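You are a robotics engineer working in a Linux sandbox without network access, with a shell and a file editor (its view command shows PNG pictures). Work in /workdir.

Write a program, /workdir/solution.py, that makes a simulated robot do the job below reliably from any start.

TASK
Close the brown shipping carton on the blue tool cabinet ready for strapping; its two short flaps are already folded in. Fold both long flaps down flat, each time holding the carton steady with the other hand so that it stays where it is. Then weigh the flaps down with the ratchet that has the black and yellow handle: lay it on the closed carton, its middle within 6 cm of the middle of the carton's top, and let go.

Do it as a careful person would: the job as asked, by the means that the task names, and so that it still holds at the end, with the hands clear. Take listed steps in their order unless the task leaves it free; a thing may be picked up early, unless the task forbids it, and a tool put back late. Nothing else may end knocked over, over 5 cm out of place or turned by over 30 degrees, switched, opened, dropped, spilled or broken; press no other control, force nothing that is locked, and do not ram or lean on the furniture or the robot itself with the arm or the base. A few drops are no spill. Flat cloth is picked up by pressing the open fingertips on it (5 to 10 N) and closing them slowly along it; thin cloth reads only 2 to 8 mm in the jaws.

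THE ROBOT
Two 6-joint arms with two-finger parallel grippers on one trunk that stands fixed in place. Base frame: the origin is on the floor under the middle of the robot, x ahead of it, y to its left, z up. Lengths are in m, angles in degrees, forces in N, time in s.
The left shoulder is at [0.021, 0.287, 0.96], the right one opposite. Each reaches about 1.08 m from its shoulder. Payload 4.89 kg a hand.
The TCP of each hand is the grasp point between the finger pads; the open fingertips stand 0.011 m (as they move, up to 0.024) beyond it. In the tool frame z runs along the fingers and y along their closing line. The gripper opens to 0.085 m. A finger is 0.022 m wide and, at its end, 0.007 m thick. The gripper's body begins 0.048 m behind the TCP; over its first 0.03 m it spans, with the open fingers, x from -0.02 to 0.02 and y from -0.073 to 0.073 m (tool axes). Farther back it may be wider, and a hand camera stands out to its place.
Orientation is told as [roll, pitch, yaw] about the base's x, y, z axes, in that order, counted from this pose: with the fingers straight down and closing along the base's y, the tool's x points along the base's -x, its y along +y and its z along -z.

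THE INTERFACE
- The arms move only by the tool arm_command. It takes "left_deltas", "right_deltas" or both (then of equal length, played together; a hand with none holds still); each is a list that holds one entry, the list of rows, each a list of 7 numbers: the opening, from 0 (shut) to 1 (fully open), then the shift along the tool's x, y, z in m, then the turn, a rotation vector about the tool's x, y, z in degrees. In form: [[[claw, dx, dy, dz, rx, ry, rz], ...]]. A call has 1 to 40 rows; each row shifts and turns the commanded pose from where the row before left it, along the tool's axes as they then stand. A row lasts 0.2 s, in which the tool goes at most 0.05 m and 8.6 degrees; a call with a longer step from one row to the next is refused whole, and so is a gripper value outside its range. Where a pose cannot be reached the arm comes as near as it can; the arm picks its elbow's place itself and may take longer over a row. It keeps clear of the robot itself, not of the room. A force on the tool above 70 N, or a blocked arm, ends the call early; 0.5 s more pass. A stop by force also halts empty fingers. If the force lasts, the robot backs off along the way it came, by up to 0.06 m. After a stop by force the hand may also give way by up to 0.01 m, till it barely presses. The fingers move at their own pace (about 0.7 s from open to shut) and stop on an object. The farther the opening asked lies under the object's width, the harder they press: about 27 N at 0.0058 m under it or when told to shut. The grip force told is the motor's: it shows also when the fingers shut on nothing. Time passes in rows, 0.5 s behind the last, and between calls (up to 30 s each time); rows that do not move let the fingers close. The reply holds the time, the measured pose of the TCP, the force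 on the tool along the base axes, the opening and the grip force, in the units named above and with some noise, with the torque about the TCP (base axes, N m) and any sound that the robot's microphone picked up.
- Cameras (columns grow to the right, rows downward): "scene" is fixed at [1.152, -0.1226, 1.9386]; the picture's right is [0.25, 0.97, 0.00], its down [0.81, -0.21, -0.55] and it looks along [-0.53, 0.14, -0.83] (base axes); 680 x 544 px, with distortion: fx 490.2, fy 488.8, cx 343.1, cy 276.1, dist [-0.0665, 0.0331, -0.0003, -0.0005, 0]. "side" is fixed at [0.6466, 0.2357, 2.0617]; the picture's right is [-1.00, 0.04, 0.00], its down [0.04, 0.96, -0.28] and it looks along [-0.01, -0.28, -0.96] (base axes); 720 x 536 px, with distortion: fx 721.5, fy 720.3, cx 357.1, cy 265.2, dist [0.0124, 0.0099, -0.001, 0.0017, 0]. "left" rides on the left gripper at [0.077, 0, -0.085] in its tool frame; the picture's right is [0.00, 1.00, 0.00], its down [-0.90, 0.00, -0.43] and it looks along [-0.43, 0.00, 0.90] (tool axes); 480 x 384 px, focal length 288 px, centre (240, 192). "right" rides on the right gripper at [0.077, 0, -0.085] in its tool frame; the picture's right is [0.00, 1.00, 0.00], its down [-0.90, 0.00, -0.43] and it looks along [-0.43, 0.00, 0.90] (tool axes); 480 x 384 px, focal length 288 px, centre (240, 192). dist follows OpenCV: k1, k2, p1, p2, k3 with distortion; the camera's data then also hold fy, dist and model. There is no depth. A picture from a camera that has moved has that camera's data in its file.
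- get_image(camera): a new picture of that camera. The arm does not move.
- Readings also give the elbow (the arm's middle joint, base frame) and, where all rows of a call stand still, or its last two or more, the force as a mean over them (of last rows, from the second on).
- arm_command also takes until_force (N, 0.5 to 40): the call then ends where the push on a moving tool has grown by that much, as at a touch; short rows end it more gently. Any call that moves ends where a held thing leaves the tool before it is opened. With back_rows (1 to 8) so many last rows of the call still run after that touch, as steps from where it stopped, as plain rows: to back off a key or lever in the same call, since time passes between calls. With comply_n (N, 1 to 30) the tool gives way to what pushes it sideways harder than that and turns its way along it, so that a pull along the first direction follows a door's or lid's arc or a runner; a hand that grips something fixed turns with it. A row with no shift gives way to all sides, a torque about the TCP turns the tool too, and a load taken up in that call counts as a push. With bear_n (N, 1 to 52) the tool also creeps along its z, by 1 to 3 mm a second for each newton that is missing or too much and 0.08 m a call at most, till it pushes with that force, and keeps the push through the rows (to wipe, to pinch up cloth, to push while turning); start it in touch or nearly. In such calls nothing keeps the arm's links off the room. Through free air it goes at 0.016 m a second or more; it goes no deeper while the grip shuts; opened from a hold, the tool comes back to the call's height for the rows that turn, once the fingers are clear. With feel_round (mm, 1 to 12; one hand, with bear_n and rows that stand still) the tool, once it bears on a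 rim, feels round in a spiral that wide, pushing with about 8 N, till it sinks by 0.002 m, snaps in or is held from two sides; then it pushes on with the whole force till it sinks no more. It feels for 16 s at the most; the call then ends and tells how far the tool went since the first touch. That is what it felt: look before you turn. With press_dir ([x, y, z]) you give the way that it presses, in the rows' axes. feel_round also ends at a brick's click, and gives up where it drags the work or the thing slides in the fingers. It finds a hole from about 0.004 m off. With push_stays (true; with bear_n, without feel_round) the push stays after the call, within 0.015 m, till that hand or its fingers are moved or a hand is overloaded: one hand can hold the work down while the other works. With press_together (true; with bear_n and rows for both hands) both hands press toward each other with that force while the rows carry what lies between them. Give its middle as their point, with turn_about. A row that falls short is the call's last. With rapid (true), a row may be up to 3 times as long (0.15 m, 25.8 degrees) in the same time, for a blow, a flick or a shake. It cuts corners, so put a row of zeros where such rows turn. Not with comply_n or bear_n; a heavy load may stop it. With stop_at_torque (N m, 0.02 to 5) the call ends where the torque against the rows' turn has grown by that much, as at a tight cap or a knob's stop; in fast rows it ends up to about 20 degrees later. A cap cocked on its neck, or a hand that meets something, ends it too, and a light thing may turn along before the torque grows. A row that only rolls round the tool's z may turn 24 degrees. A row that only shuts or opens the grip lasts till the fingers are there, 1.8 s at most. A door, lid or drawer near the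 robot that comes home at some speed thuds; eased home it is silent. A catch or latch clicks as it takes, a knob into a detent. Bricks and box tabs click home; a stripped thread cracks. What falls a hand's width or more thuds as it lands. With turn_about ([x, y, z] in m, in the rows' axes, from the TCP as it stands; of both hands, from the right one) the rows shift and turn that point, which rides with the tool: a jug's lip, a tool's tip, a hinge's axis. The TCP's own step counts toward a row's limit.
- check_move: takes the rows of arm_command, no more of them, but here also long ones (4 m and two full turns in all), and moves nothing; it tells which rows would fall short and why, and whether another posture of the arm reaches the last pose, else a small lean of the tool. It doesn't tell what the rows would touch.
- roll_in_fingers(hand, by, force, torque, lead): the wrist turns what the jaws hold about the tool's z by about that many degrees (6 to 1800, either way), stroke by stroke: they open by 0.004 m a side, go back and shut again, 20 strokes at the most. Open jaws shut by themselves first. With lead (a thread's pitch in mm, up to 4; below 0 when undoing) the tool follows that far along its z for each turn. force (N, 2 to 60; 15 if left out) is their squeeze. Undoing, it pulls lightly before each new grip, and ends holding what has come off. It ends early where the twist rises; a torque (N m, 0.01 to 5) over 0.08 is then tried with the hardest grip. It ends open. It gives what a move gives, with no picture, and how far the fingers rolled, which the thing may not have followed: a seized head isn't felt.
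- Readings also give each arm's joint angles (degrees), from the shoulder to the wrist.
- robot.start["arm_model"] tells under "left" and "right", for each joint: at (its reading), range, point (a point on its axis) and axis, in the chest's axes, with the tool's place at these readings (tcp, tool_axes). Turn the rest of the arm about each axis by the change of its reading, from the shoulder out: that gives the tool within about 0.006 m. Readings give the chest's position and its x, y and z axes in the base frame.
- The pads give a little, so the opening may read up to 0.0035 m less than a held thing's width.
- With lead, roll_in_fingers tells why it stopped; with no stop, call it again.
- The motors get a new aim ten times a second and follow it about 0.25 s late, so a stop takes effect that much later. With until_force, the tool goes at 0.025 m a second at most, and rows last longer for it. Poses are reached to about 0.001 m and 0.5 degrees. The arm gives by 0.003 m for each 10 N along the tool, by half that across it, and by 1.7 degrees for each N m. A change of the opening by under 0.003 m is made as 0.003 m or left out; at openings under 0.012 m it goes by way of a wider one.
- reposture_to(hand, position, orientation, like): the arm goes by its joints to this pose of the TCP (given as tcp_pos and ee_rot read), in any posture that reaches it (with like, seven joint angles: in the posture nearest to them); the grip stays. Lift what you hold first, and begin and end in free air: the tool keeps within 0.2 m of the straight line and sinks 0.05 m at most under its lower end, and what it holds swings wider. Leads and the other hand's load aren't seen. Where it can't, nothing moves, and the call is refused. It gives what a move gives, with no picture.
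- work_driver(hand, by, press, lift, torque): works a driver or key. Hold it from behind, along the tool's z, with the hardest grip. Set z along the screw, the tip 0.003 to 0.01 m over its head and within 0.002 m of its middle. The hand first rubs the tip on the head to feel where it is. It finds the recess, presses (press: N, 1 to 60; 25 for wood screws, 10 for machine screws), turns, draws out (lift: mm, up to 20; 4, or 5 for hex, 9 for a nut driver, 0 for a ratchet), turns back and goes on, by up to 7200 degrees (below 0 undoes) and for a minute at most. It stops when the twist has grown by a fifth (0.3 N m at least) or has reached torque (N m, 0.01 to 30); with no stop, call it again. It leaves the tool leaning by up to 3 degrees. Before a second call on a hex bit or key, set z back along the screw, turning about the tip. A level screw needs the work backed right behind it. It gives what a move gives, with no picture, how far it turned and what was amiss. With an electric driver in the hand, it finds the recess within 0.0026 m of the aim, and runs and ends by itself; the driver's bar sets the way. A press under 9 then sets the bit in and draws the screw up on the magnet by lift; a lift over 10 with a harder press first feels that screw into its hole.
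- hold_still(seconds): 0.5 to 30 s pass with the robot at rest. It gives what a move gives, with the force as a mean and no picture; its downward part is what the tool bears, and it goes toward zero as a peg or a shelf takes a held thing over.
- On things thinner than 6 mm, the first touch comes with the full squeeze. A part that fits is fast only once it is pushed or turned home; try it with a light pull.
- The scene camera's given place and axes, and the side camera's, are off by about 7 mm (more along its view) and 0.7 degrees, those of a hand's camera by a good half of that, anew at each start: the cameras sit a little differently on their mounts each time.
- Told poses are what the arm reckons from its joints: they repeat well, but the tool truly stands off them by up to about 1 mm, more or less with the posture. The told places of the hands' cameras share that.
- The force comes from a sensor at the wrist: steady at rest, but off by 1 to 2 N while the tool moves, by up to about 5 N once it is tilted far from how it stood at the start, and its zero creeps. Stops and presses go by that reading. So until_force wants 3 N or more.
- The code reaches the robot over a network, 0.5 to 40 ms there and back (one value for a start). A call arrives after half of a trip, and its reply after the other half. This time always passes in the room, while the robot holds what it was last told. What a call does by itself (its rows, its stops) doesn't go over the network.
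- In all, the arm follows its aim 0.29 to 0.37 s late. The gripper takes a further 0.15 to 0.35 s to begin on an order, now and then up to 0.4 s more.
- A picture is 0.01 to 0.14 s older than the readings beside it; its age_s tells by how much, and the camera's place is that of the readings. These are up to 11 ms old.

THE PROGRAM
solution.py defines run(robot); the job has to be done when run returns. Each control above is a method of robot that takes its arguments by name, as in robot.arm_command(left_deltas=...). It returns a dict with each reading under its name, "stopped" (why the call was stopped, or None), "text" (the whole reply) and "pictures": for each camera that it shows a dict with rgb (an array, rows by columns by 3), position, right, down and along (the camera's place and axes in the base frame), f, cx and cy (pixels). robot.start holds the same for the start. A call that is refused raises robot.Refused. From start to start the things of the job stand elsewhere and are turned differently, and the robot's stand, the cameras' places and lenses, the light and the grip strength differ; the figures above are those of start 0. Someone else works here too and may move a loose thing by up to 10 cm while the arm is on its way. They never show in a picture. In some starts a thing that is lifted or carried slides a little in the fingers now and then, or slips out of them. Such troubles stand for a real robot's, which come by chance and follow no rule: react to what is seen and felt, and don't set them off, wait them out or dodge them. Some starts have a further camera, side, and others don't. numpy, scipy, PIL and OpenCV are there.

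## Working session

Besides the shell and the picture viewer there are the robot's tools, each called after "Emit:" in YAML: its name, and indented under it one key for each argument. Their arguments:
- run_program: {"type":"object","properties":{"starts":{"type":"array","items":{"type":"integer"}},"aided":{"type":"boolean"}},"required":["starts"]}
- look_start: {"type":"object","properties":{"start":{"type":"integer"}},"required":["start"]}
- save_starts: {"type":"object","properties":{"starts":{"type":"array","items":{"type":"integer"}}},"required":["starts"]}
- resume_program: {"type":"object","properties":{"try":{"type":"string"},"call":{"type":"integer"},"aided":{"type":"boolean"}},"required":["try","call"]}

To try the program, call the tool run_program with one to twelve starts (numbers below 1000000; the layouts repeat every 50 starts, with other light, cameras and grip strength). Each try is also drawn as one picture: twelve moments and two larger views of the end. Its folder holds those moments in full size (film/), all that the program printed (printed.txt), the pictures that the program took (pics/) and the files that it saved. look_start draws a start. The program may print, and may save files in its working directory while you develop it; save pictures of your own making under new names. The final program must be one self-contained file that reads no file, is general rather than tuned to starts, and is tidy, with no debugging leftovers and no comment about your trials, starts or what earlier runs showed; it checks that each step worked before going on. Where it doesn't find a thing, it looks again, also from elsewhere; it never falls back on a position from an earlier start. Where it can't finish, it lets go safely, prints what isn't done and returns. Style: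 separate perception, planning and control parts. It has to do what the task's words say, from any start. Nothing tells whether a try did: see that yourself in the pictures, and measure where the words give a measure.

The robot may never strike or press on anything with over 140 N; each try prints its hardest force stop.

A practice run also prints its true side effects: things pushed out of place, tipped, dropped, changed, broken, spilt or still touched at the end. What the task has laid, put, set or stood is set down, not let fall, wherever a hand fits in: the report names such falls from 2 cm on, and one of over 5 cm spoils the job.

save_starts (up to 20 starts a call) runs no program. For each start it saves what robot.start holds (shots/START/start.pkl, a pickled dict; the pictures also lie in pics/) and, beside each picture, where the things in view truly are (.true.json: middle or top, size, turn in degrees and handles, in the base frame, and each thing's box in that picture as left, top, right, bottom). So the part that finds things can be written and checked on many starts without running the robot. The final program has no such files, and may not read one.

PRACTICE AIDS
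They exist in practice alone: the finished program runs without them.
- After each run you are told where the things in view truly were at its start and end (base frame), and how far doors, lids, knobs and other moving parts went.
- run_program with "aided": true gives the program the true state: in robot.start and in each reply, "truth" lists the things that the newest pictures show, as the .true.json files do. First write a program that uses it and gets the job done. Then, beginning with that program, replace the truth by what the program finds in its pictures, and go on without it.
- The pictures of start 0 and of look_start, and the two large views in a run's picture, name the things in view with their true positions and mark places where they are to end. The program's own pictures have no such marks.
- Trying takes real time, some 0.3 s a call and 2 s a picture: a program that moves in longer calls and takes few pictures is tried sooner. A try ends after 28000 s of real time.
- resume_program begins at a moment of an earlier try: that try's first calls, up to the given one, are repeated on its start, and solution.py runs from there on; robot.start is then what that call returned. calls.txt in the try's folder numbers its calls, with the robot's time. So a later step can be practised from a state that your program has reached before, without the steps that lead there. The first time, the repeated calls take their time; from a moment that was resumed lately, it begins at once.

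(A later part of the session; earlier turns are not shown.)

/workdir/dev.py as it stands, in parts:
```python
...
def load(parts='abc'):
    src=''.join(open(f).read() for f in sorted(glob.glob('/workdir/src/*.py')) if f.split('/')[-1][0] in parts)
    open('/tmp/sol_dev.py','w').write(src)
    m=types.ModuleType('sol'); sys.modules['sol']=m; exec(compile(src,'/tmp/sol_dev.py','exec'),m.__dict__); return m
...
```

```bash
cd /workdir && cat src/c_plan.py
```

```text
# =============================================================================
# Planning
# =============================================================================

HOLD_OPENING = 0.055
HOLD_GAP = (0.025, 0.015)   # from the wall and over the top, before feeling for them
FOLD_RADIUS = 0.08          # from the crease to where the fingertips push a flap
PICK_OPENING = 0.042
TIP_CLEARANCE = 0.0015      # of the shut fingertips, over what the ratchet lies on
HOVER = 0.08                # over the ratchet, before going down to it
CARRY_HEIGHT = 0.045        # over the closed carton
FURNITURE_FROM = 0.28       # beyond this x, all stays over the cabinet's top
FLANK = (0.50, 0.22)        # beyond this y and under this height, other things may stand
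PADS = 4                    # so many of the hand's spheres are its pads


def hand_spheres(opening):
    """Spheres (x, y, z, radius) round the hand in its own axes, those of the pads first."""
    y, tip = opening / 2, tip_reach(opening)
    finger = [(y + 0.004, tip - 0.012, 0.012), (y + 0.005, tip - 0.030, 0.013),
              (y + 0.018, tip - 0.048, 0.015), (y / 2 + 0.036, -0.055, 0.015),
              (0.056, -0.075, 0.015), (y / 2 + 0.010, -0.055, 0.021), (0.030, -0.088, 0.025)]
    spheres = [(0, side * a, b, radius) for a, b, radius in finger for side in SIDES]
    spheres += [(0, 0, -0.105, 0.041)] + [(0, 0, z, 0.045) for z in (-0.14, -0.18, -0.24, -0.29)]
    spheres += [(0.085, 0, -0.100, 0.032), (0.055, 0, -0.120, 0.028)]
    return np.array(spheres)


class Arm:
    """Kinematics of one arm in its elbow-up posture, from the robot's own model."""

    JOINTS = [0, 1, 3, 4, 5, 6]

    def __init__(self, model, chest):
        base, shoulder, elbow, wrist, swivel, flange = np.array(model["point"])[self.JOINTS]
        normal, swivel_axis = np.array(model["axis"])[[1, 5]]
        self.base = chest + base
        self.offsets = [(point - base) @ normal for point in (shoulder, elbow, swivel)]
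        self.upper = np.linalg.norm(np.cross(elbow - shoulder, normal))
        self.fore = np.linalg.norm(np.cross(wrist - elbow, normal))
        self.neck = abs((flange - swivel) @ swivel_axis)
        self.tool = (model["tcp"] - swivel) @ np.array(model["tool_axes"][2])
        self.limits = np.radians(np.array(model["range"])[self.JOINTS])
        self.limits[4] = np.radians([10, 170])      # short of the stretched wrist

    def solve(self, poses):
        """Joint angles at the poses (NaN out of reach), and spheres round the links."""
        axes = axes_of(poses)
        pointing = axes[:, :, 2]
        centre = poses[:, :3] - self.tool * pointing
        x, y, _ = (centre - self.base).T
        with np.errstate(invalid="ignore"):
            pan = np.arctan2(y, x) - np.arcsin(self.offsets[2] / np.hypot(x, y))
            ahead = np.c_[np.cos(pan), np.sin(pan), np.zeros_like(pan)]
            normal = np.cross(UP, ahead)
            neck = unit(np.cross(pointing, normal))
            wrist = centre - self.neck * neck
            out, rise = np.sum((wrist - self.base) * ahead, axis=1), wrist[:, 2] - self.base[2]
            bend = np.arccos((out ** 2 + rise ** 2 - self.upper ** 2 - self.fore ** 2)
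                             / (2 * self.upper * self.fore))
        lift = np.arctan2(out, rise) - np.arctan2(self.fore * np.sin(bend),
                                                  self.upper + self.fore * np.cos(bend))
        droop = np.arctan2(-neck[:, 2], np.sum(neck * ahead, axis=1))
        swivel = np.arccos(np.clip(np.sum(pointing * normal, axis=1), -1, 1))
        roll = np.arctan2(-np.sum(neck * axes[:, :, 1], axis=1), -np.sum(neck * axes[:, :, 0], axis=1))
        joints = np.c_[pan, lift, bend, lift + bend - droop, swivel, roll]

        elbow = self.base + self.upper * (ahead * np.sin(lift)[:, None] + np.outer(np.cos(lift), UP))
        upper, fore, outer = (normal * offset for offset in self.offsets)
        links = [(self.base + upper, elbow + upper, 7, 0.058),
                 (elbow, elbow + 1.2 * upper, 3, 0.062),
                 (elbow + fore, wrist - outer + fore, 8, 0.044),
                 (wrist - 1.2 * outer, wrist, 4, 0.046),
                 (wrist - 0.03 * neck, centre, 3, 0.046)]
        spheres = [np.c_[a + (b - a) * k, np.full(len(poses), radius)]
                   for a, b, count, radius in links for k in np.linspace(0, 1, count)]
        return joints, np.stack(spheres, axis=1)

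    def posture(self, poses, shape):
        """How far the joints stay from their ends, and spheres round the hand's shape and the arm."""
        poses = np.reshape(poses, (-1, 6))
        joints, links = self.solve(poses)
        slack = np.minimum(joints - self.limits[:, 0], self.limits[:, 1] - joints).min(axis=1)
        centres = poses[:, None, :3] + np.einsum("nij,sj->nsi", axes_of(poses), shape[:, :3])
        radii = np.broadcast_to(shape[:, 3:], centres.shape[:2] + (1,))
        spheres = np.concatenate([np.concatenate([centres, radii], axis=2), links], axis=1)
        return np.nan_to_num(slack, nan=-1.0), np.nan_to_num(spheres)

    def spheres(self, pose, opening):
        return self.posture(pose, hand_spheres(opening))[1][0]

    def unwound(self, poses):
        """The poses with their turn counted as the wrist has to wind for them."""
        flat = np.array(poses, float).reshape(-1, 6)
        joints = np.nan_to_num(self.solve(flat)[0])
        winding = joints[:, 0] + joints[:, 5]
        flat[:, 5] = winding + wrap(flat[:, 5] - winding)
        return flat.reshape(np.shape(poses))


@dataclass(frozen=True)
class Hold:
    hand: str
    inward: np.ndarray      # square to the wall that is clamped
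    entry: np.ndarray       # pose clear of the carton
    ready: np.ndarray       # pose at HOLD_GAP from the wall and the top
    seated: np.ndarray      # pose with one finger on the wall and one on the top


@dataclass(frozen=True)
class Fold:
    hand: str
    side: int
    arc: np.ndarray         # poses from over the flap to the flap nearly flat
    flat: np.ndarray        # pose with the fingertips on the flat flap


@dataclass(frozen=True)
class Transfer:
    hand: str
    pick: np.ndarray
    way: list               # poses from just over `pick` to CARRY_HEIGHT over `place`
    place: np.ndarray


class Planner:
    """Chooses poses and ways that are in reach and clear of carton, furniture and the other arm."""

    def __init__(self, start):
        chest = np.array(start["chest position"])
        self.arms = {hand: Arm(start["arm_model"][hand], chest) for hand in HANDS}
        self.mast = Box(chest, np.eye(3), np.array([0.08, 0.04, 1.0]))

    def cost(self, hand, paths, shape, carton, other, margin=0.008, avoid=()):
        """One cost for each path of poses: infinite if out of reach or too near anything.

        `shape` holds the spheres of the hand, `other` those of the other arm.
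        """
        slack, spheres = self.arms[hand].posture(paths, shape)
        reached = slack > np.radians(8)
        centres, radii = spheres[reached, :, :3], spheres[reached, :, 3]
        x, y, z = np.moveaxis(centres - carton.foot[2] * UP, -1, 0)
        gaps = [box.distance(centres) for box in (*carton.boxes(), self.mast, *avoid)]
        room = (np.min(gaps + [np.where(x > FURNITURE_FROM, z, np.inf)], axis=0) - radii).min(axis=1)
        flank = (np.max([FURNITURE_FROM - x, FLANK[0] - np.abs(y), z - FLANK[1]], axis=0) - radii).min(axis=1)
        apart = (cdist(centres.reshape(-1, 3), other[:, :3]) - other[:, 3]).min(axis=1)
        apart = (apart.reshape(radii.shape) - radii).min(axis=1)
        strain = 3 * sum(np.maximum(0, 1 - value / ample) ** 2 for value, ample in
                         ((slack[reached], np.radians(40)), (room, 0.03), (apart, 0.10), (flank + 0.04, 0.04)))
        costs = np.full(len(slack), np.inf)
        costs[reached] = np.where((room > margin) & (apart > 0.025), strain, np.inf)
        return costs.reshape(np.shape(paths)[:-1]).max(axis=-1)

    def route(self, hand, start, goal, opening, carton, other):
        """Poses that lead from start to goal through free air, or None."""
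        arm, shape = self.arms[hand], hand_spheres(opening)
        start, goal = arm.unwound(start), arm.unwound(goal)
        ways = [[start, goal]]
        for height in carton.foot[2] + np.array([0.28, 0.36, 0.44]):
            over = [shifted(pose, max(0, height - pose[2]) * UP) for pose in (start, goal)]
            halfway = (over[0] + over[1]) / 2
            ways.append([start, *over, goal])
            ways.append([start, over[0], halfway * [1, 1, 1, 0, 0, 1], over[1], goal])
            ways.append([start, over[0], np.r_[self.station(hand, carton), 0, 0, halfway[5]], over[1], goal])
        costs = []
        for index, way in enumerate(ways):
            path = densify(way, 0.02)
            free = path[np.linalg.norm(path - start, axis=1) > 0.015]
            costs.append(0.05 * index + (self.cost(hand, free, shape, carton, other, margin=0.004)
                                         if len(free) else 0))
        best = int(np.argmin(costs))
        return ways[best][1:] if np.isfinite(costs[best]) else None

    # --- looking

    def station(self, hand, carton):
        """Where a hand waits: high, in front of its own shoulder."""
        base = self.arms[hand].base
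        return np.array([base[0] + 0.30, base[1] * 0.85, carton.foot[2] + 0.44])

    @staticmethod
    def aimed(eye, target, bearing):
        """The pose that has the hand's camera at `eye`, seeing `target` clear of the fingers."""
        camera = tool_axes(target - eye, heading(bearing + np.pi / 2))
        axes = camera @ Rotation.from_euler("y", 17, degrees=True).as_matrix()
        return pose_of(eye - axes @ [0.077, 0, -0.085], axes)

    def watch(self, hand, carton, target):
        """The pose at the hand's station from which its camera sees the target."""
        station = self.station(hand, carton)
        way = target - station
        return self.aimed(station + 0.06 * UP - 0.08 * unit(way * [1, 1, 0]), target,
                          np.arctan2(way[1], way[0]))

    def looks(self, target, carton, others, distance=0.28):
        """(hand, pose) pairs for a close look at the target, the best first."""
        found = []
        for hand in HANDS:
            poses, costs = [], []
            for slant, side, bearing in product(np.radians([0, 15, 30, 45]),
                                                np.radians(range(0, 360, 45)), np.radians([-60, 0, 60])):
                eye = target + distance * (UP * np.cos(slant) + heading(side) * np.sin(slant))
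                sight = np.linspace(target + 0.03 * UP, eye, 12)
                if min(box.distance(sight).min() for box in carton.boxes()) > 0.02:
                    poses.append(self.aimed(eye, target, bearing))
                    costs.append(2 * slant + 0.3 * abs(bearing))
            if poses:
                costs += self.cost(hand, np.array(poses)[:, None], hand_spheres(FULL_OPENING),
                                   carton, others[hand], margin=0.03)
                found += [(cost, hand, pose) for cost, pose in zip(costs, poses) if np.isfinite(cost)]
        return [(hand, pose) for _, hand, pose in sorted(found, key=lambda look: look[0])]

    # --- closing the flaps

    @staticmethod
    def astride(hand, edge, inward, tilt, veer, roll):
        """The hold across a wall's top edge at a point of it; `veer` is the angle of approach."""
        approach = Rotation.from_rotvec(veer * UP).apply(inward)
        axes = tool_axes(approach * np.sin(tilt) - UP * np.cos(tilt), roll * UP)
        span = roll * axes[:, 1] * HOLD_OPENING
        top_tip = edge + inward * (span @ inward - PAD_HALF_WIDTH * abs(np.sin(veer)))
        seated = pose_of(top_tip - span / 2 - axes[:, 2] * tip_reach(HOLD_OPENING), axes)
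        ready = shifted(seated, HOLD_GAP[1] * UP - HOLD_GAP[0] * inward)
        return Hold(hand, inward, shifted(ready, 0.02 * UP - 0.04 * approach), ready, seated)

    def holds(self, hand, carton, side, other):
        """(cost, Hold) pairs that stay out of the way of the flap on `side`, the best first."""
        if carton.rise(-side) > FLAT:
            edges = [(carton.point(end * HALF_LENGTH, -side * 0.04, SHORT_TOP), -end * carton.along)
                     for end in SIDES]
        else:
            edges = [(carton.point(end * HALF_LENGTH, -side * 0.06, CLOSED_TOP), -end * carton.along)
                     for end in SIDES]
            edges += [(carton.point(along, -side * HALF_WIDTH, CLOSED_TOP), side * carton.across)
                      for along in (-0.11, 0, 0.11)]
        holds, costs = [], []
        for (edge, inward), tilt, veer, roll in product(edges, np.radians([45, 54, 63]),
                                                        np.radians([0, -20, 20, -40, 40]), SIDES):
            holds.append(self.astride(hand, edge, inward, tilt, veer, roll))
            costs.append(2 * abs(tilt - np.radians(50)) + 1.5 * veer ** 2)
        sweep = Box(carton.point(0, side * HALF_WIDTH / 2, CLOSED_TOP + FLAP_REACH / 2), carton.body().axes,
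                    np.array([HALF_LENGTH, HALF_WIDTH / 2, FLAP_REACH / 2]))
        shape = hand_spheres(HOLD_OPENING)
        paths = np.array([[hold.entry, hold.ready, hold.seated] for hold in holds])
        costs += np.maximum(self.cost(hand, paths[:, :2], shape, carton, other, avoid=[sweep]),
                            self.cost(hand, paths[:, 2:], shape[PADS:], carton, other, avoid=[sweep]))
        return [(costs[k], holds[k]) for k in np.argsort(costs) if np.isfinite(costs[k])]

    @staticmethod
    def on_flap(carton, side, along, rise, axes):
        """Where the TCP is while the shut fingertips touch the flap at that rise."""
        crease, outward, normal = carton.crease(side, rise)
        standoff = np.abs(normal @ axes[:, :2]) @ [PAD_HALF_WIDTH, PAD_THICKNESS]
        return (crease + along * carton.along + FOLD_RADIUS * outward
                + (CARD / 2 + standoff) * normal - axes[:, 2] * tip_reach(0))

    def fold(self, hand, carton, side, other):
        """The best sweep of one flap with the other arm where it is, and its cost."""
        first = carton.rise(side) + np.radians(14)
        rises = np.linspace(first, np.radians(5), 8)
        away = carton.foot - self.arms[hand].base
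        bearing = np.arctan2(away[1], away[0])
        leans = [(0, 0)] + list(product(np.radians([15, 30, 45]), np.radians([-35, 0, 35])))
        sweeps, costs = [], []
        for (tilt, veer), turn in product(leans, np.radians([-90, -45, 0, 45, 90])):
            lean = -tilt * heading(bearing + veer + np.pi / 2)
            pose = np.r_[0, 0, 0, lean[:2], bearing + turn]
            axes = axes_of(pose)
            sweep = np.array([shifted(pose, self.on_flap(carton, side, 0, rise, axes))
                              for rise in (*rises, 0)])
            for along in (-0.10, -0.05, 0, 0.05, 0.10):
                sweeps.append(sweep + np.r_[along * carton.along, 0, 0, 0])
                costs.append(1.5 * tilt + 0.1 * abs(turn) + 2 * abs(along))
        sweeps = np.array(sweeps)
        overhead = sweeps[:, :1] + np.r_[0.03 * UP, 0, 0, 0]
        shape = hand_spheres(0)[PADS:]
        costs += np.maximum(
            self.cost(hand, np.concatenate([overhead, sweeps[:, :1]], axis=1), shape,
                      carton.with_rise(side, first), other, margin=0.003),
            self.cost(hand, sweeps[:, [4, -1]], shape, carton.with_rise(side, 0), other))
        best = int(np.argmin(costs))
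        arc = self.arms[hand].unwound(np.r_[overhead[best], sweeps[best]])
        return Fold(hand, side, arc[:-1], arc[-1]), costs[best]

    def closings(self, carton, others):
        """(Hold, Fold) pairs for closing one of the standing flaps, the best first."""
        plans = []
        for holder, side in product(HANDS, carton.standing()):
            for cost, hold in self.holds(holder, carton, side, others[holder])[:14]:
                fold, effort = self.fold(OTHER[holder], carton, side,
                                         self.arms[holder].spheres(hold.seated, HOLD_OPENING))
                if np.isfinite(effort):
                    plans.append((cost + effort, hold, fold))
        return [(hold, fold) for _, hold, fold in sorted(plans, key=lambda plan: plan[0])]

    # --- moving the ratchet

    @staticmethod
    def grip(ratchet, flip, pitch, roll):
        """The pose that has the ratchet's balance point low between the pads."""
        lean = Rotation.from_euler("XY", [roll, pitch]).as_matrix()
        axes = Rotation.from_rotvec(UP * (ratchet.yaw + flip)).as_matrix() @ lean @ TOOL_DOWN
        depth = max(np.abs(axes[2]) @ [PAD_HALF_WIDTH, opening / 2 + PAD_THICKNESS, tip_reach(opening)]
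                    for opening in (0.016, PICK_OPENING))
        back = (depth + TIP_CLEARANCE - SHAFT_HEIGHT) / -axes[2, 2]
        return pose_of(ratchet.point(BALANCE_AT, SHAFT_HEIGHT) - back * axes[:, 2], axes)

    def transfers(self, ratchet, carton, others):
        """Ways to take the ratchet and lay it across the seam, the best first."""
        styles = list(product((0, np.pi), np.radians([0, -12, 12, -24, 24, -36, 36, -48, 48]),
                              np.radians([0, -8, 8, -16, 16])))
        picks = np.array([self.grip(ratchet, *style) for style in styles])
        shape = hand_spheres(PICK_OPENING)[PADS:]
        found = []
        for hand in HANDS:
            arm = self.arms[hand]
            nearer = unit((arm.base - carton.foot) * [1, 1, 0])
            lays = [(Ratchet(carton.top + offset * nearer, carton.yaw + side * np.pi / 2 + skew),
                     60 * offset + abs(skew))
                    for offset, side, skew in product((0, 0.012, 0.024), SIDES,
                                                      np.radians([0, -20, 20, -40, 40]))]
            costs = self.cost(hand, self.plumb(picks, HOVER), shape, carton, others[hand], margin=0.003)
            costs += [1.2 * abs(pitch) + 10 * abs(roll) for _, pitch, roll in styles]
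            for k in np.flatnonzero(np.isfinite(costs)):
                pick = arm.unwound(picks[k])
                places = arm.unwound([self.grip(lay, *styles[k]) for lay, _ in lays])
                efforts = (self.cost(hand, self.plumb(places, CARRY_HEIGHT), shape, carton, others[hand])
                           + [effort for _, effort in lays] + 0.25 * np.abs(places[:, 5] - pick[5]))
                found += [(costs[k] + efforts[n], hand, pick, places[n])
                          for n in np.argsort(efforts)[:3] if np.isfinite(efforts[n])]
        for _, hand, pick, place in sorted(found, key=lambda entry: entry[0]):
            way = self.carry(hand, ratchet, pick, place, carton, others[hand])
            if way is not None:
                yield Transfer(hand, pick, way, place)

    @staticmethod
    def plumb(poses, height):
        """Paths from each of the poses straight up by the height."""
        return np.stack([poses, poses + np.r_[height * UP, 0, 0, 0]], axis=1)

    def carry(self, hand, ratchet, pick, place, carton, other):
        """Poses that take the ratchet up and, level all the way, to just over its place; or None."""
        load = [np.r_[(ratchet.point(along, HANDLE_HEIGHT) - pick[:3]) @ axes_of(pick), 0.018]
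                for along in np.linspace(0.01 - RATCHET_HALF, RATCHET_HALF - 0.01, 7)]
        shape = np.r_[hand_spheres(0.016), load]
        above = shifted(place, CARRY_HEIGHT * UP)
        nearer = unit((self.arms[hand].base - pick[:3]) * [1, 1, 0])
        for pull, bow in product((0, 0.03, 0.06), (0, 0.05)):
            lifted = shifted(pick, (above[2] - pick[2]) * UP + pull * nearer)
            way = [shifted(pick, 0.025 * UP), lifted]
            for part in np.linspace(0, 1, 13)[1:]:
                turn = part * (place[5] - pick[5])
                position = lifted[:3] + part * (above - lifted)[:3] + bow * np.sin(np.pi * part) * nearer
                lean = Rotation.from_rotvec(turn * UP).apply(np.r_[pick[3:5], 0])
                way.append(np.r_[position, lean[:2], pick[5] + turn])
            if np.isfinite(self.cost(hand, densify(way, 0.02), shape, carton, other, margin=0.002)):
                return way
        return None
```

```bash
cd /workdir && cat dev.py t_plan.py t_see.py exp_common.py; ls; cat solution.py | head -120
```

```text
import pickle,json,glob,sys,types
import numpy as np
def load(parts='abc'):
    src=''.join(open(f).read() for f in sorted(glob.glob('/workdir/src/*.py')) if f.split('/')[-1][0] in parts)
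    open('/tmp/sol_dev.py','w').write(src)
    m=types.ModuleType('sol'); sys.modules['sol']=m; exec(compile(src,'/tmp/sol_dev.py','exec'),m.__dict__); return m
def shot(i):
    s=pickle.load(open(f'/workdir/shots/{i}/start.pkl','rb')); th={}
    for f in glob.glob(f'/workdir/shots/{i}/pics/*.true.json'):
        for t in json.load(open(f))['things']: th[t['name']]=t
    return s,th
def truth(m,th):
    c=th['empty shipping carton']; r=th['ratchet']
    return m.Carton(np.array(c['centre'][:2]+[0.96]),np.radians(c['yaw']),(np.radians(54.8),)*2), m.Ratchet(np.array(r['centre'][:2]+[0.96]),np.radians(r['yaw']))
import dev,time,sys,numpy as np
m=dev.load('ac'); np.set_printoptions(precision=2,suppress=True,linewidth=200)
def f(p): return '(%.2f %.2f t%d y%d)'%(*p[:2],np.degrees(np.hypot(*p[3:5])),np.degrees(p[5]))
for i in (map(int,sys.argv[1:]) if len(sys.argv)>1 else range(40)):
    s,th=dev.shot(i); c,r=dev.truth(m,th); P=m.Planner(s)
    cur={h:np.r_[s[h+'_tcp_pos'],0,0,0] for h in m.HANDS}; bad=[]
    def go(h,goal,c,o=0.085,tag=''):
        w=P.route(h,cur[h],goal,o,c,P.arms[m.OTHER[h]].spheres(cur[m.OTHER[h]],0.085))
        if w is None: bad.append(tag)
        cur[h]=goal
    oth=lambda:{h:P.arms[m.OTHER[h]].spheres(cur[m.OTHER[h]],0.085) for h in m.HANDS}
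    for h in m.HANDS: go(h,P.watch(h,c,c.top),c,tag='watch')
    txt=''; t=time.time()
    while c.standing():
        pl=P.closings(c,oth())
        if not pl: txt+='NONE'; break
        hold,fold=pl[0]
        go(hold.hand,hold.entry,c,0.055,'hold'); cur[hold.hand]=hold.ready
        go(fold.hand,fold.arc[0],c,0,'fold'); c=c.with_rise(fold.side,0); cur[fold.hand]=m.shifted(fold.flat,0.05*m.UP); cur[hold.hand]=hold.entry
        txt+=' %d'%len(pl)+hold.hand[0]+f(hold.ready)+f(fold.flat)
        for h in (fold.hand,hold.hand): go(h,P.watch(h,c,c.top),c,tag='back')
    c=m.replace(c,rises=(0,0)); t1=time.time()-t
    t=time.time(); x=next(P.transfers(r,c,oth()),None); t2=time.time()-t
    lk=P.looks(r.point(-0.04,0),c,oth())
    if x:
        lk=[l for l in lk if l[0]==x.hand]
        go(x.hand,lk[0][1],c,tag='look'); go(x.hand,m.shifted(x.pick,m.HOVER*m.UP),c,0.042,'hover')
        cur[x.hand]=m.shifted(x.place,0.06*m.UP); go(x.hand,P.watch(x.hand,c,c.top),c,tag='end')
        txt+=' T'+x.hand[0]+f(x.pick)+f(x.place)
    else: txt+=' NOT'
    print(i,'%.0f %.0f'%(t1,t2),txt,bad or '')
import dev,time,sys,numpy as np
m=dev.load('abc'); np.set_printoptions(precision=1,suppress=True,linewidth=200)
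cams=sys.argv[1].split(','); E=[]
for i in (map(int,sys.argv[2:]) if len(sys.argv)>2 else range(40)):
    s,th=dev.shot(i); c,r=dev.truth(m,th); P=m.Planner(s)
    sp=np.concatenate([P.arms[h].spheres(np.r_[s[h+'_tcp_pos'],0,0,0],0.085) for h in m.HANDS]); sp=sp[sp[:,0]>0.2]
    t=time.time(); V=[m.View(k,p,sp) for k,p in s['pictures'].items() if k in cams]
    f=m.find_carton(V); t=time.time()-t
    if f is None: print(i,'NONE'); continue
    e=np.r_[(f.foot-c.foot)*1000,np.degrees(m.wrap(2*(f.yaw-c.yaw))/2),np.degrees(f.rises)-54.8]; E.append(e); ag=m.agreement(V,f)
    rs=[]; bad=False
    for v in V:
        q=m.find_ratchet(v,f)
        if q is None: rs.append('-')
        else:
            d=(q.middle-r.middle)*1000; a=np.degrees(m.wrap(q.yaw-r.yaw)); rs.append('%.0f,%.0f,%.0f'%(d@m.heading(r.yaw),d@m.heading(r.yaw+np.pi/2),a)); bad|=np.linalg.norm(d)>25 or abs(a)>10
    if len(sys.argv)>2 or bad or ag<0.88 or np.abs(e[:3]).max()>8 or np.abs(e[3:]).max()>4 or i<6: print(i,'%.1fs'%t,e,'%.2f'%ag,rs)
print('mean',np.mean(E,0),'sd',np.std(E,0),'max',np.abs(E).max(0))
import numpy as np, math
from scipy.spatial.transform import Rotation as Rot
R0=np.diag([-1.,1,-1])
class B:
    def __init__(s,robot):
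        s.r=robot; s.last=robot.start; s.cmd={}; s.g={'left':1.,'right':1.}
        for h in s.g: s.sync(h)
    def sync(s,h):
        s.cmd[h]=(np.array(s.last[h+'_tcp_pos']),Rot.from_euler('xyz',s.last[h+'_ee_rot'],degrees=True).as_matrix()@R0)
    def go(s,h,pts,step=0.04,g=None,**kw):
        if g is not None: s.g[h]=g
        p,R=s.cmd[h]; rows=[]
        for q,Q in pts:
            q=np.array(q,float)
            rv=Rot.from_matrix(R.T@Q).as_rotvec()
            n=max(1,int(math.ceil(max(np.linalg.norm(q-p)/step,np.degrees(np.linalg.norm(rv))/8))))
            d=(q-p)/n
            for i in range(n):
                rows.append([s.g[h]]+list(R.T@d)+list(np.degrees(rv/n)))
                R=R@Rot.from_rotvec(rv/n).as_matrix(); p=p+d
        s.cmd[h]=(p,R)
        for k in range(0,len(rows),40):
            s.last=s.r.arm_command(**{h+'_deltas':[[[float(x) for x in r] for r in rows[k:k+40]]]},**kw)
            if s.last['stopped']:
                print('stopped',s.last['stopped']); s.sync(h); break
        return s.last
    def show(s,h,tag=''):
        l=s.last; print(tag,h,l['time_s'],l[h+'_tcp_pos'],l[h+'_ee_rot'],'F',l[h+'_ft_force'],'T',l[h+'_ft_torque'],l[h+'_gripper_width'],l[h+'_grip_force'],'cmd',np.round(s.cmd[h][0],4))
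    def truth(s,look=True):
        r=s.r.get_image(camera='side') if look else s.last
        t=r['truth']; t=t['things'] if isinstance(t,dict) else t
        return {x['name'].replace('empty shipping ',''):x for x in t}
    def flaps(s,tag=''):
        t=s.truth(); print(tag,{k:v.get('now',v['centre']) for k,v in t.items()})
def ori(r,p,y): return Rot.from_euler('xyz',[r,p,y],degrees=True).as_matrix()@R0
dev.py
exp_common.py
mont.py
pics
runs
shots
solution.py
src
start0
summ.py
t_col.py
t_plan.py
t_see.py
v
import numpy as np, math
from scipy.spatial.transform import Rotation as Rot
R0=np.diag([-1.,1,-1])
class B:
    def __init__(s,robot):
        s.r=robot; s.last=robot.start; s.cmd={}; s.g={'left':1.,'right':1.}
        for h in s.g: s.sync(h)
    def sync(s,h):
        s.cmd[h]=(np.array(s.last[h+'_tcp_pos']),Rot.from_euler('xyz',s.last[h+'_ee_rot'],degrees=True).as_matrix()@R0)
    def go(s,h,pts,step=0.04,g=None,**kw):
        if g is not None: s.g[h]=g
        p,R=s.cmd[h]; rows=[]
        for q,Q in pts:
            q=np.array(q,float)
            rv=Rot.from_matrix(R.T@Q).as_rotvec()
            n=max(1,int(math.ceil(max(np.linalg.norm(q-p)/step,np.degrees(np.linalg.norm(rv))/8))))
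            d=(q-p)/n
            for i in range(n):
                rows.append([s.g[h]]+list(R.T@d)+list(np.degrees(rv/n)))
                R=R@Rot.from_rotvec(rv/n).as_matrix(); p=p+d
        s.cmd[h]=(p,R)
        for k in range(0,len(rows),40):
            s.last=s.r.arm_command(**{h+'_deltas':[[[float(x) for x in r] for r in rows[k:k+40]]]},**kw)
            if s.last['stopped']:
                print('stopped',s.last['stopped']); s.sync(h); break
        return s.last
    def show(s,h,tag=''):
        l=s.last; print(tag,h,l['time_s'],l[h+'_tcp_pos'],l[h+'_ee_rot'],'F',l[h+'_ft_force'],'T',l[h+'_ft_torque'],l[h+'_gripper_width'],l[h+'_grip_force'],'cmd',np.round(s.cmd[h][0],4))
    def truth(s,look=True):
        r=s.r.get_image(camera='side') if look else s.last
        t=r['truth']; t=t['things'] if isinstance(t,dict) else t
        return {x['name'].replace('empty shipping ',''):x for x in t}
    def flaps(s,tag=''):
        t=s.truth(); print(tag,{k:v.get('now',v['centre']) for k,v in t.items()})
def ori(r,p,y): return Rot.from_euler('xyz',[r,p,y],degrees=True).as_matrix()@R0
def run(robot):
    b=B(robot); up=np.array([0,0,1.]); rat=b.truth()['ratchet']
    h='right' if rat['centre'][1]<0 else 'left'; b.g[h]=0.6
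    first=True
    for off,pitch in ((-0.035,0),(-0.03,0),(-0.045,0),(0.024,0),(0.028,0),(0.032,0),(0.036,0),(0.04,0),(0.03,25),(0.03,-25),(-0.035,25),(-0.035,-25)):
        for k in range(2 if first else 1):
            rat=b.truth().get('ratchet',rat)
            a=math.radians(rat['yaw']); ax=np.array([math.cos(a),math.sin(a),0])
            Rr=ori(0,pitch,(rat['yaw']+45)%180-45)
            s=math.sin(math.radians(abs(pitch))); c=math.cos(math.radians(pitch))
            G=np.array(rat['centre'])+off*ax; G[2]=0.9615+0.024*c+0.011*s
            zt=Rr[:,2]; G[:2]-=zt[:2]*(G[2]-0.970)/c
            b.go(h,[(G+0.05*up,Rr)],g=0.6)
            b.go(h,[(G,Rr)],step=0.02)
            if first and k==0: b.go(h,[(G+0.15*up,Rr)])
        first=False
        b.go(h,[(G,Rr)],g=0.); l=b.last; w=l[h+'_gripper_width']; z=l[h+'_tcp_pos'][2]-G[2]
        b.go(h,[(G+0.04*up,Rr)],step=0.01); r1=b.truth().get('ratchet',{})
        l=b.last=robot.hold_still(seconds=8); r2=b.truth().get('ratchet',{})
        print(off,pitch,'w',w,l[h+'_gripper_width'],l[h+'_grip_force'],'dz %.4f'%z,r1.get('tilt'),r2.get('tilt'),r2.get('foot_top_z'))
        b.go(h,[(G,Rr)],step=0.01); b.go(h,[(G,Rr)],g=0.6); b.go(h,[(G+0.08*up,Rr)])
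```

View /workdir/start0/pics/000_scene.png

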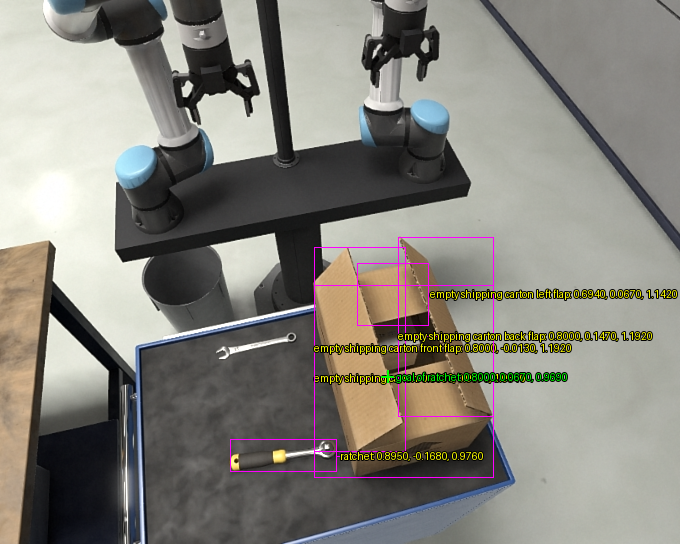

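```bash
cd /workdir && ls runs | tail -5; d=$(ls -d runs/* | tail -1); ls $d $d/* | head -40; grep -rh "stopped" runs/*/printed.txt runs/*/*/printed.txt 2>/dev/null | sort | uniq -c | sort -rn | head; python3 -c "
import pickle
s=pickle.load(open('shots/0/start.pkl','rb'))
print([k for k in s]); print([k for k in s['pictures']['left']])
"; cat shots/0/pics/000_scene.true.json | head -c 2500
```

```text
005_start6
006_start6
007_start11
007_start14
007_start6
runs/007_start6/calls.txt
runs/007_start6/film.png
runs/007_start6/printed.txt
runs/007_start6/solution.py

runs/007_start6:
calls.txt
film
film.png
pics
printed.txt
solution.py

runs/007_start6/film:
00_0s.png
01_21s.png
02_33s.png
03_53s.png
04_67s.png
05_99s.png
06_110s.png
07_138s.png
08_157s.png
09_187s.png
10_209s.png
11_242s.png

runs/007_start6/pics:
000_left.json
000_left.png
000_right.json
000_right.png
000_scene.json
000_scene.png
000_side.json
000_side.png
001_side.json
001_side.png
002_side.json
002_side.png
      3 stopped stopped in row 5 (right hand): the held thing left the tool; the commanded pose is now the measured one
      2 stopped stopped in row 4 (right hand): the held thing left the tool; the commanded pose is now the measured one
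      1 {'stopped': None, 'text': 'right hand would fall short: row 1 (row 1: joint 3 at its end (1 is at the shoulder); short by 0.268 m and 0.0 degrees; no clear posture reaches the last pose from here)', 'right hand would fall short': 'row 1 (row 1: joint 3 at its end (1 is at the shoulder); short by 0.268 m and 0.0 degrees; no clear posture reaches the last pose from here)', 'truth': [{'name': 'empty shipping carton', 'centre': [0.6, 0.145, 1.051], 'size': [0.328, 0.228, 0.182], 'yaw': 0.0, 'tilt': 0, 'foot_top_z': [0.96, 1.142]}, {'name': 'empty shipping carton front flap', 'centre': [0.6, 0.065, 1.192], 'handles': [[0.6, 0.094, 1.232]], 'moves': 'turns', 'axis': [1.0, 0.0, 0.0], 'pivot': [0.6, 0.033, 1.147], 'now': -35.9, 'shut_open': [-90.0, 60.0]}, {'name': 'empty shipping carton back flap', 'centre': [0.6, 0.201, 1.147], 'handles': [[0.6, 0.152, 1.147]], 'moves': 'turns', 'axis': [-1.0, 0.0, 0.0], 'pivot': [0.6, 0.257, 1.147], 'now': -90.0, 'shut_open': [-90.0, 60.0]}, {'name': 'ratchet', 'centre': [0.736, -0.121, 0.976], 'size': [0.199, 0.034, 0.032], 'yaw': -90.0, 'tilt': 0, 'foot_top_z': [0.96, 0.992], 'handles': [[0.735, -0.068, 0.972]]}, {'name': 'empty shipping carton right flap', 'centre': [0.706, 0.145, 1.142], 'handles': [[0.656, 0.145, 1.142]], 'moves': 'turns', 'axis': [0.0, 1.0, 0.0], 'pivot': [0.762, 0.145, 1.142], 'now': -90.0, 'shut_open': [-90.0, 60.0]}, {'name': 'empty shipping carton left flap', 'centre': [0.494, 0.145, 1.142], 'handles': [[0.544, 0.145, 1.142]], 'moves': 'turns', 'axis': [0.0, -1.0, 0.0], 'pivot': [0.438, 0.145, 1.142], 'now': -90.0, 'shut_open': [-90.0, 60.0]}, {'name': 'aluminium block', 'centre': [0.66, 0.145, 1.016], 'size': [0.13, 0.07, 0.1], 'yaw': -90.0, 'tilt': 0, 'foot_top_z': [0.966, 1.066]}, {'name': 'aluminium block',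 'centre': [0.54, 0.145, 1.016], 'size': [0.13, 0.07, 0.1], 'yaw': -90.0, 'tilt': 0, 'foot_top_z': [0.966, 1.066]}, {'name': 'spanner', 'centre': [0.45, -0.105, 0.964], 'size': [0.174, 0.03, 0.009], 'yaw': -90.0, 'tilt': 1, 'foot_top_z': [0.958, 0.969], 'handles': [[0.449, -0.106, 0.964]]}, {'name': 'top tool cabinet drawer', 'centre': [0.521, 0.0, 0.872], 'handles': [[0.358, 0.0, 0.912]], 'moves': 'slides', 'axis': [-1.0, 0.0, 0.0], 'now': 0.0, 'shut_open': [0.0, 0.375]}], 'pictures': {}}
      1 {'stopped': None, 'text': 'every row is in reach', 'every row is in reach': '', 'truth': [{'name': 'empty shipping carton', 'centre': [0.6, 0.145, 1.051], 'size': [0.328, 0.228, 0.182], 'yaw': 0.0, 'tilt': 0, 'foot_top_z': [0.96, 1.142]}, {'name': 'empty shipping carton front flap', 'centre': [0.6, 0.065, 1.192], 'handles': [[0.6, 0.094, 1.232]], 'moves': 'turns', 'axis': [1.0, 0.0, 0.0], 'pivot': [0.6, 0.033, 1.147], 'now': -35.9, 'shut_open': [-90.0, 60.0]}, {'name': 'empty shipping carton back flap', 'centre': [0.6, 0.201, 1.147], 'handles': [[0.6, 0.152, 1.147]], 'moves': 'turns', 'axis': [-1.0, 0.0, 0.0], 'pivot': [0.6, 0.257, 1.147], 'now': -90.0, 'shut_open': [-90.0, 60.0]}, {'name': 'ratchet', 'centre': [0.736, -0.121, 0.976], 'size': [0.199, 0.034, 0.032], 'yaw': -90.0, 'tilt': 0, 'foot_top_z': [0.96, 0.992], 'handles': [[0.735, -0.068, 0.972]]}, {'name': 'empty shipping carton right flap', 'centre': [0.706, 0.145, 1.142], 'handles': [[0.656, 0.145, 1.142]], 'moves': 'turns', 'axis': [0.0, 1.0, 0.0], 'pivot': [0.762, 0.145, 1.142], 'now': -90.0, 'shut_open': [-90.0, 60.0]}, {'name': 'empty shipping carton left flap', 'centre': [0.494, 0.145, 1.142], 'handles': [[0.544, 0.145, 1.142]], 'moves': 'turns', 'axis': [0.0, -1.0, 0.0], 'pivot': [0.438, 0.145, 1.142], 'now': -90.0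, 'shut_open': [-90.0, 60.0]}, {'name': 'aluminium block', 'centre': [0.66, 0.145, 1.016], 'size': [0.13, 0.07, 0.1], 'yaw': -90.0, 'tilt': 0, 'foot_top_z': [0.966, 1.066]}, {'name': 'aluminium block', 'centre': [0.54, 0.145, 1.016], 'size': [0.13, 0.07, 0.1], 'yaw': -90.0, 'tilt': 0, 'foot_top_z': [0.966, 1.066]}, {'name': 'spanner', 'centre': [0.45, -0.105, 0.964], 'size': [0.174, 0.03, 0.009], 'yaw': -90.0, 'tilt': 1, 'foot_top_z': [0.958, 0.969], 'handles': [[0.449, -0.106, 0.964]]}, {'name': 'top tool cabinet drawer', 'centre': [0.521, 0.0, 0.872], 'handles': [[0.358, 0.0, 0.912]], 'moves': 'slides', 'axis': [-1.0, 0.0, 0.0], 'now': 0.0, 'shut_open': [0.0, 0.375]}], 'pictures': {}}
      1 stopped stopped in row 9 (left hand): the force on the tool changed by as much as was asked; the commanded pose now lies on the row's line, as far along as the tool got
      1 stopped stopped in row 6 (left hand): the force on the tool changed by as much as was asked; the commanded pose now lies on the row's line, as far along as the tool got
      1 ['stopped', 'text', 'time_s', 'left_tcp_pos', 'left_ee_rot', 'left_ft_force', 'left_ft_torque', 'left_gripper_width', 'left_grip_force', 'left_joint angles', 'left_elbow', 'right_tcp_pos', 'right_ee_rot', 'right_ft_force', 'right_ft_torque', 'right_gripper_width', 'right_grip_force', 'right_joint angles', 'right_elbow', 'chest position', 'chest axes', 'truth', 'pictures', 'arm_model']
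['stopped', 'text', 'time_s', 'left_tcp_pos', 'left_ee_rot', 'left_ft_force', 'left_ft_torque', 'left_gripper_width', 'left_grip_force', 'left_joint angles', 'left_elbow', 'right_tcp_pos', 'right_ee_rot', 'right_ft_force', 'right_ft_torque', 'right_gripper_width', 'right_grip_force', 'right_joint angles', 'right_elbow', 'chest position', 'chest axes', 'pictures', 'arm_model']
['position', 'right', 'down', 'along', 'f', 'cx', 'cy', 'age_s', 'rgb']
{"time_s": 0.0, "things": [{"name": "empty shipping carton", "centre": [0.8, 0.067, 1.051], "size": [0.328, 0.228, 0.182], "yaw": 0.0, "tilt": 0, "foot_top_z": [0.96, 1.142], "box": [314, 285, 493, 477]}, {"name": "empty shipping carton front flap", "centre": [0.8, -0.013, 1.192], "handles": [[0.8, 0.016, 1.233]], "moves": "turns", "axis": [1.0, 0.0, 0.0], "pivot": [0.8, -0.045, 1.147], "now": -35.2, "shut_open": [-90.0, 60.0], "box": [314, 247, 405, 451]}, {"name": "empty shipping carton back flap", "centre": [0.8, 0.147, 1.192], "handles": [[0.8, 0.118, 1.233]], "moves": "turns", "axis": [-1.0, 0.0, 0.0], "pivot": [0.8, 0.179, 1.147], "now": -35.2, "shut_open": [-90.0, 60.0], "box": [398, 237, 493, 416]}, {"name": "ratchet", "centre": [0.895, -0.168, 0.976], "size": [0.199, 0.034, 0.032], "yaw": 84.0, "tilt": 0, "foot_top_z": [0.96, 0.992], "handles": [[0.89, -0.221, 0.972]], "box": [230, 439, 336, 471]}, {"name": "empty shipping carton left flap", "centre": [0.694, 0.067, 1.142], "handles": [[0.744, 0.067, 1.142]], "moves": "turns", "axis": [0.0, -1.0, 0.0], "pivot": [0.638, 0.067, 1.142], "now": -90.0, "shut_open": [-90.0, 60.0], "box": [357, 263, 428, 325]}]}
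```

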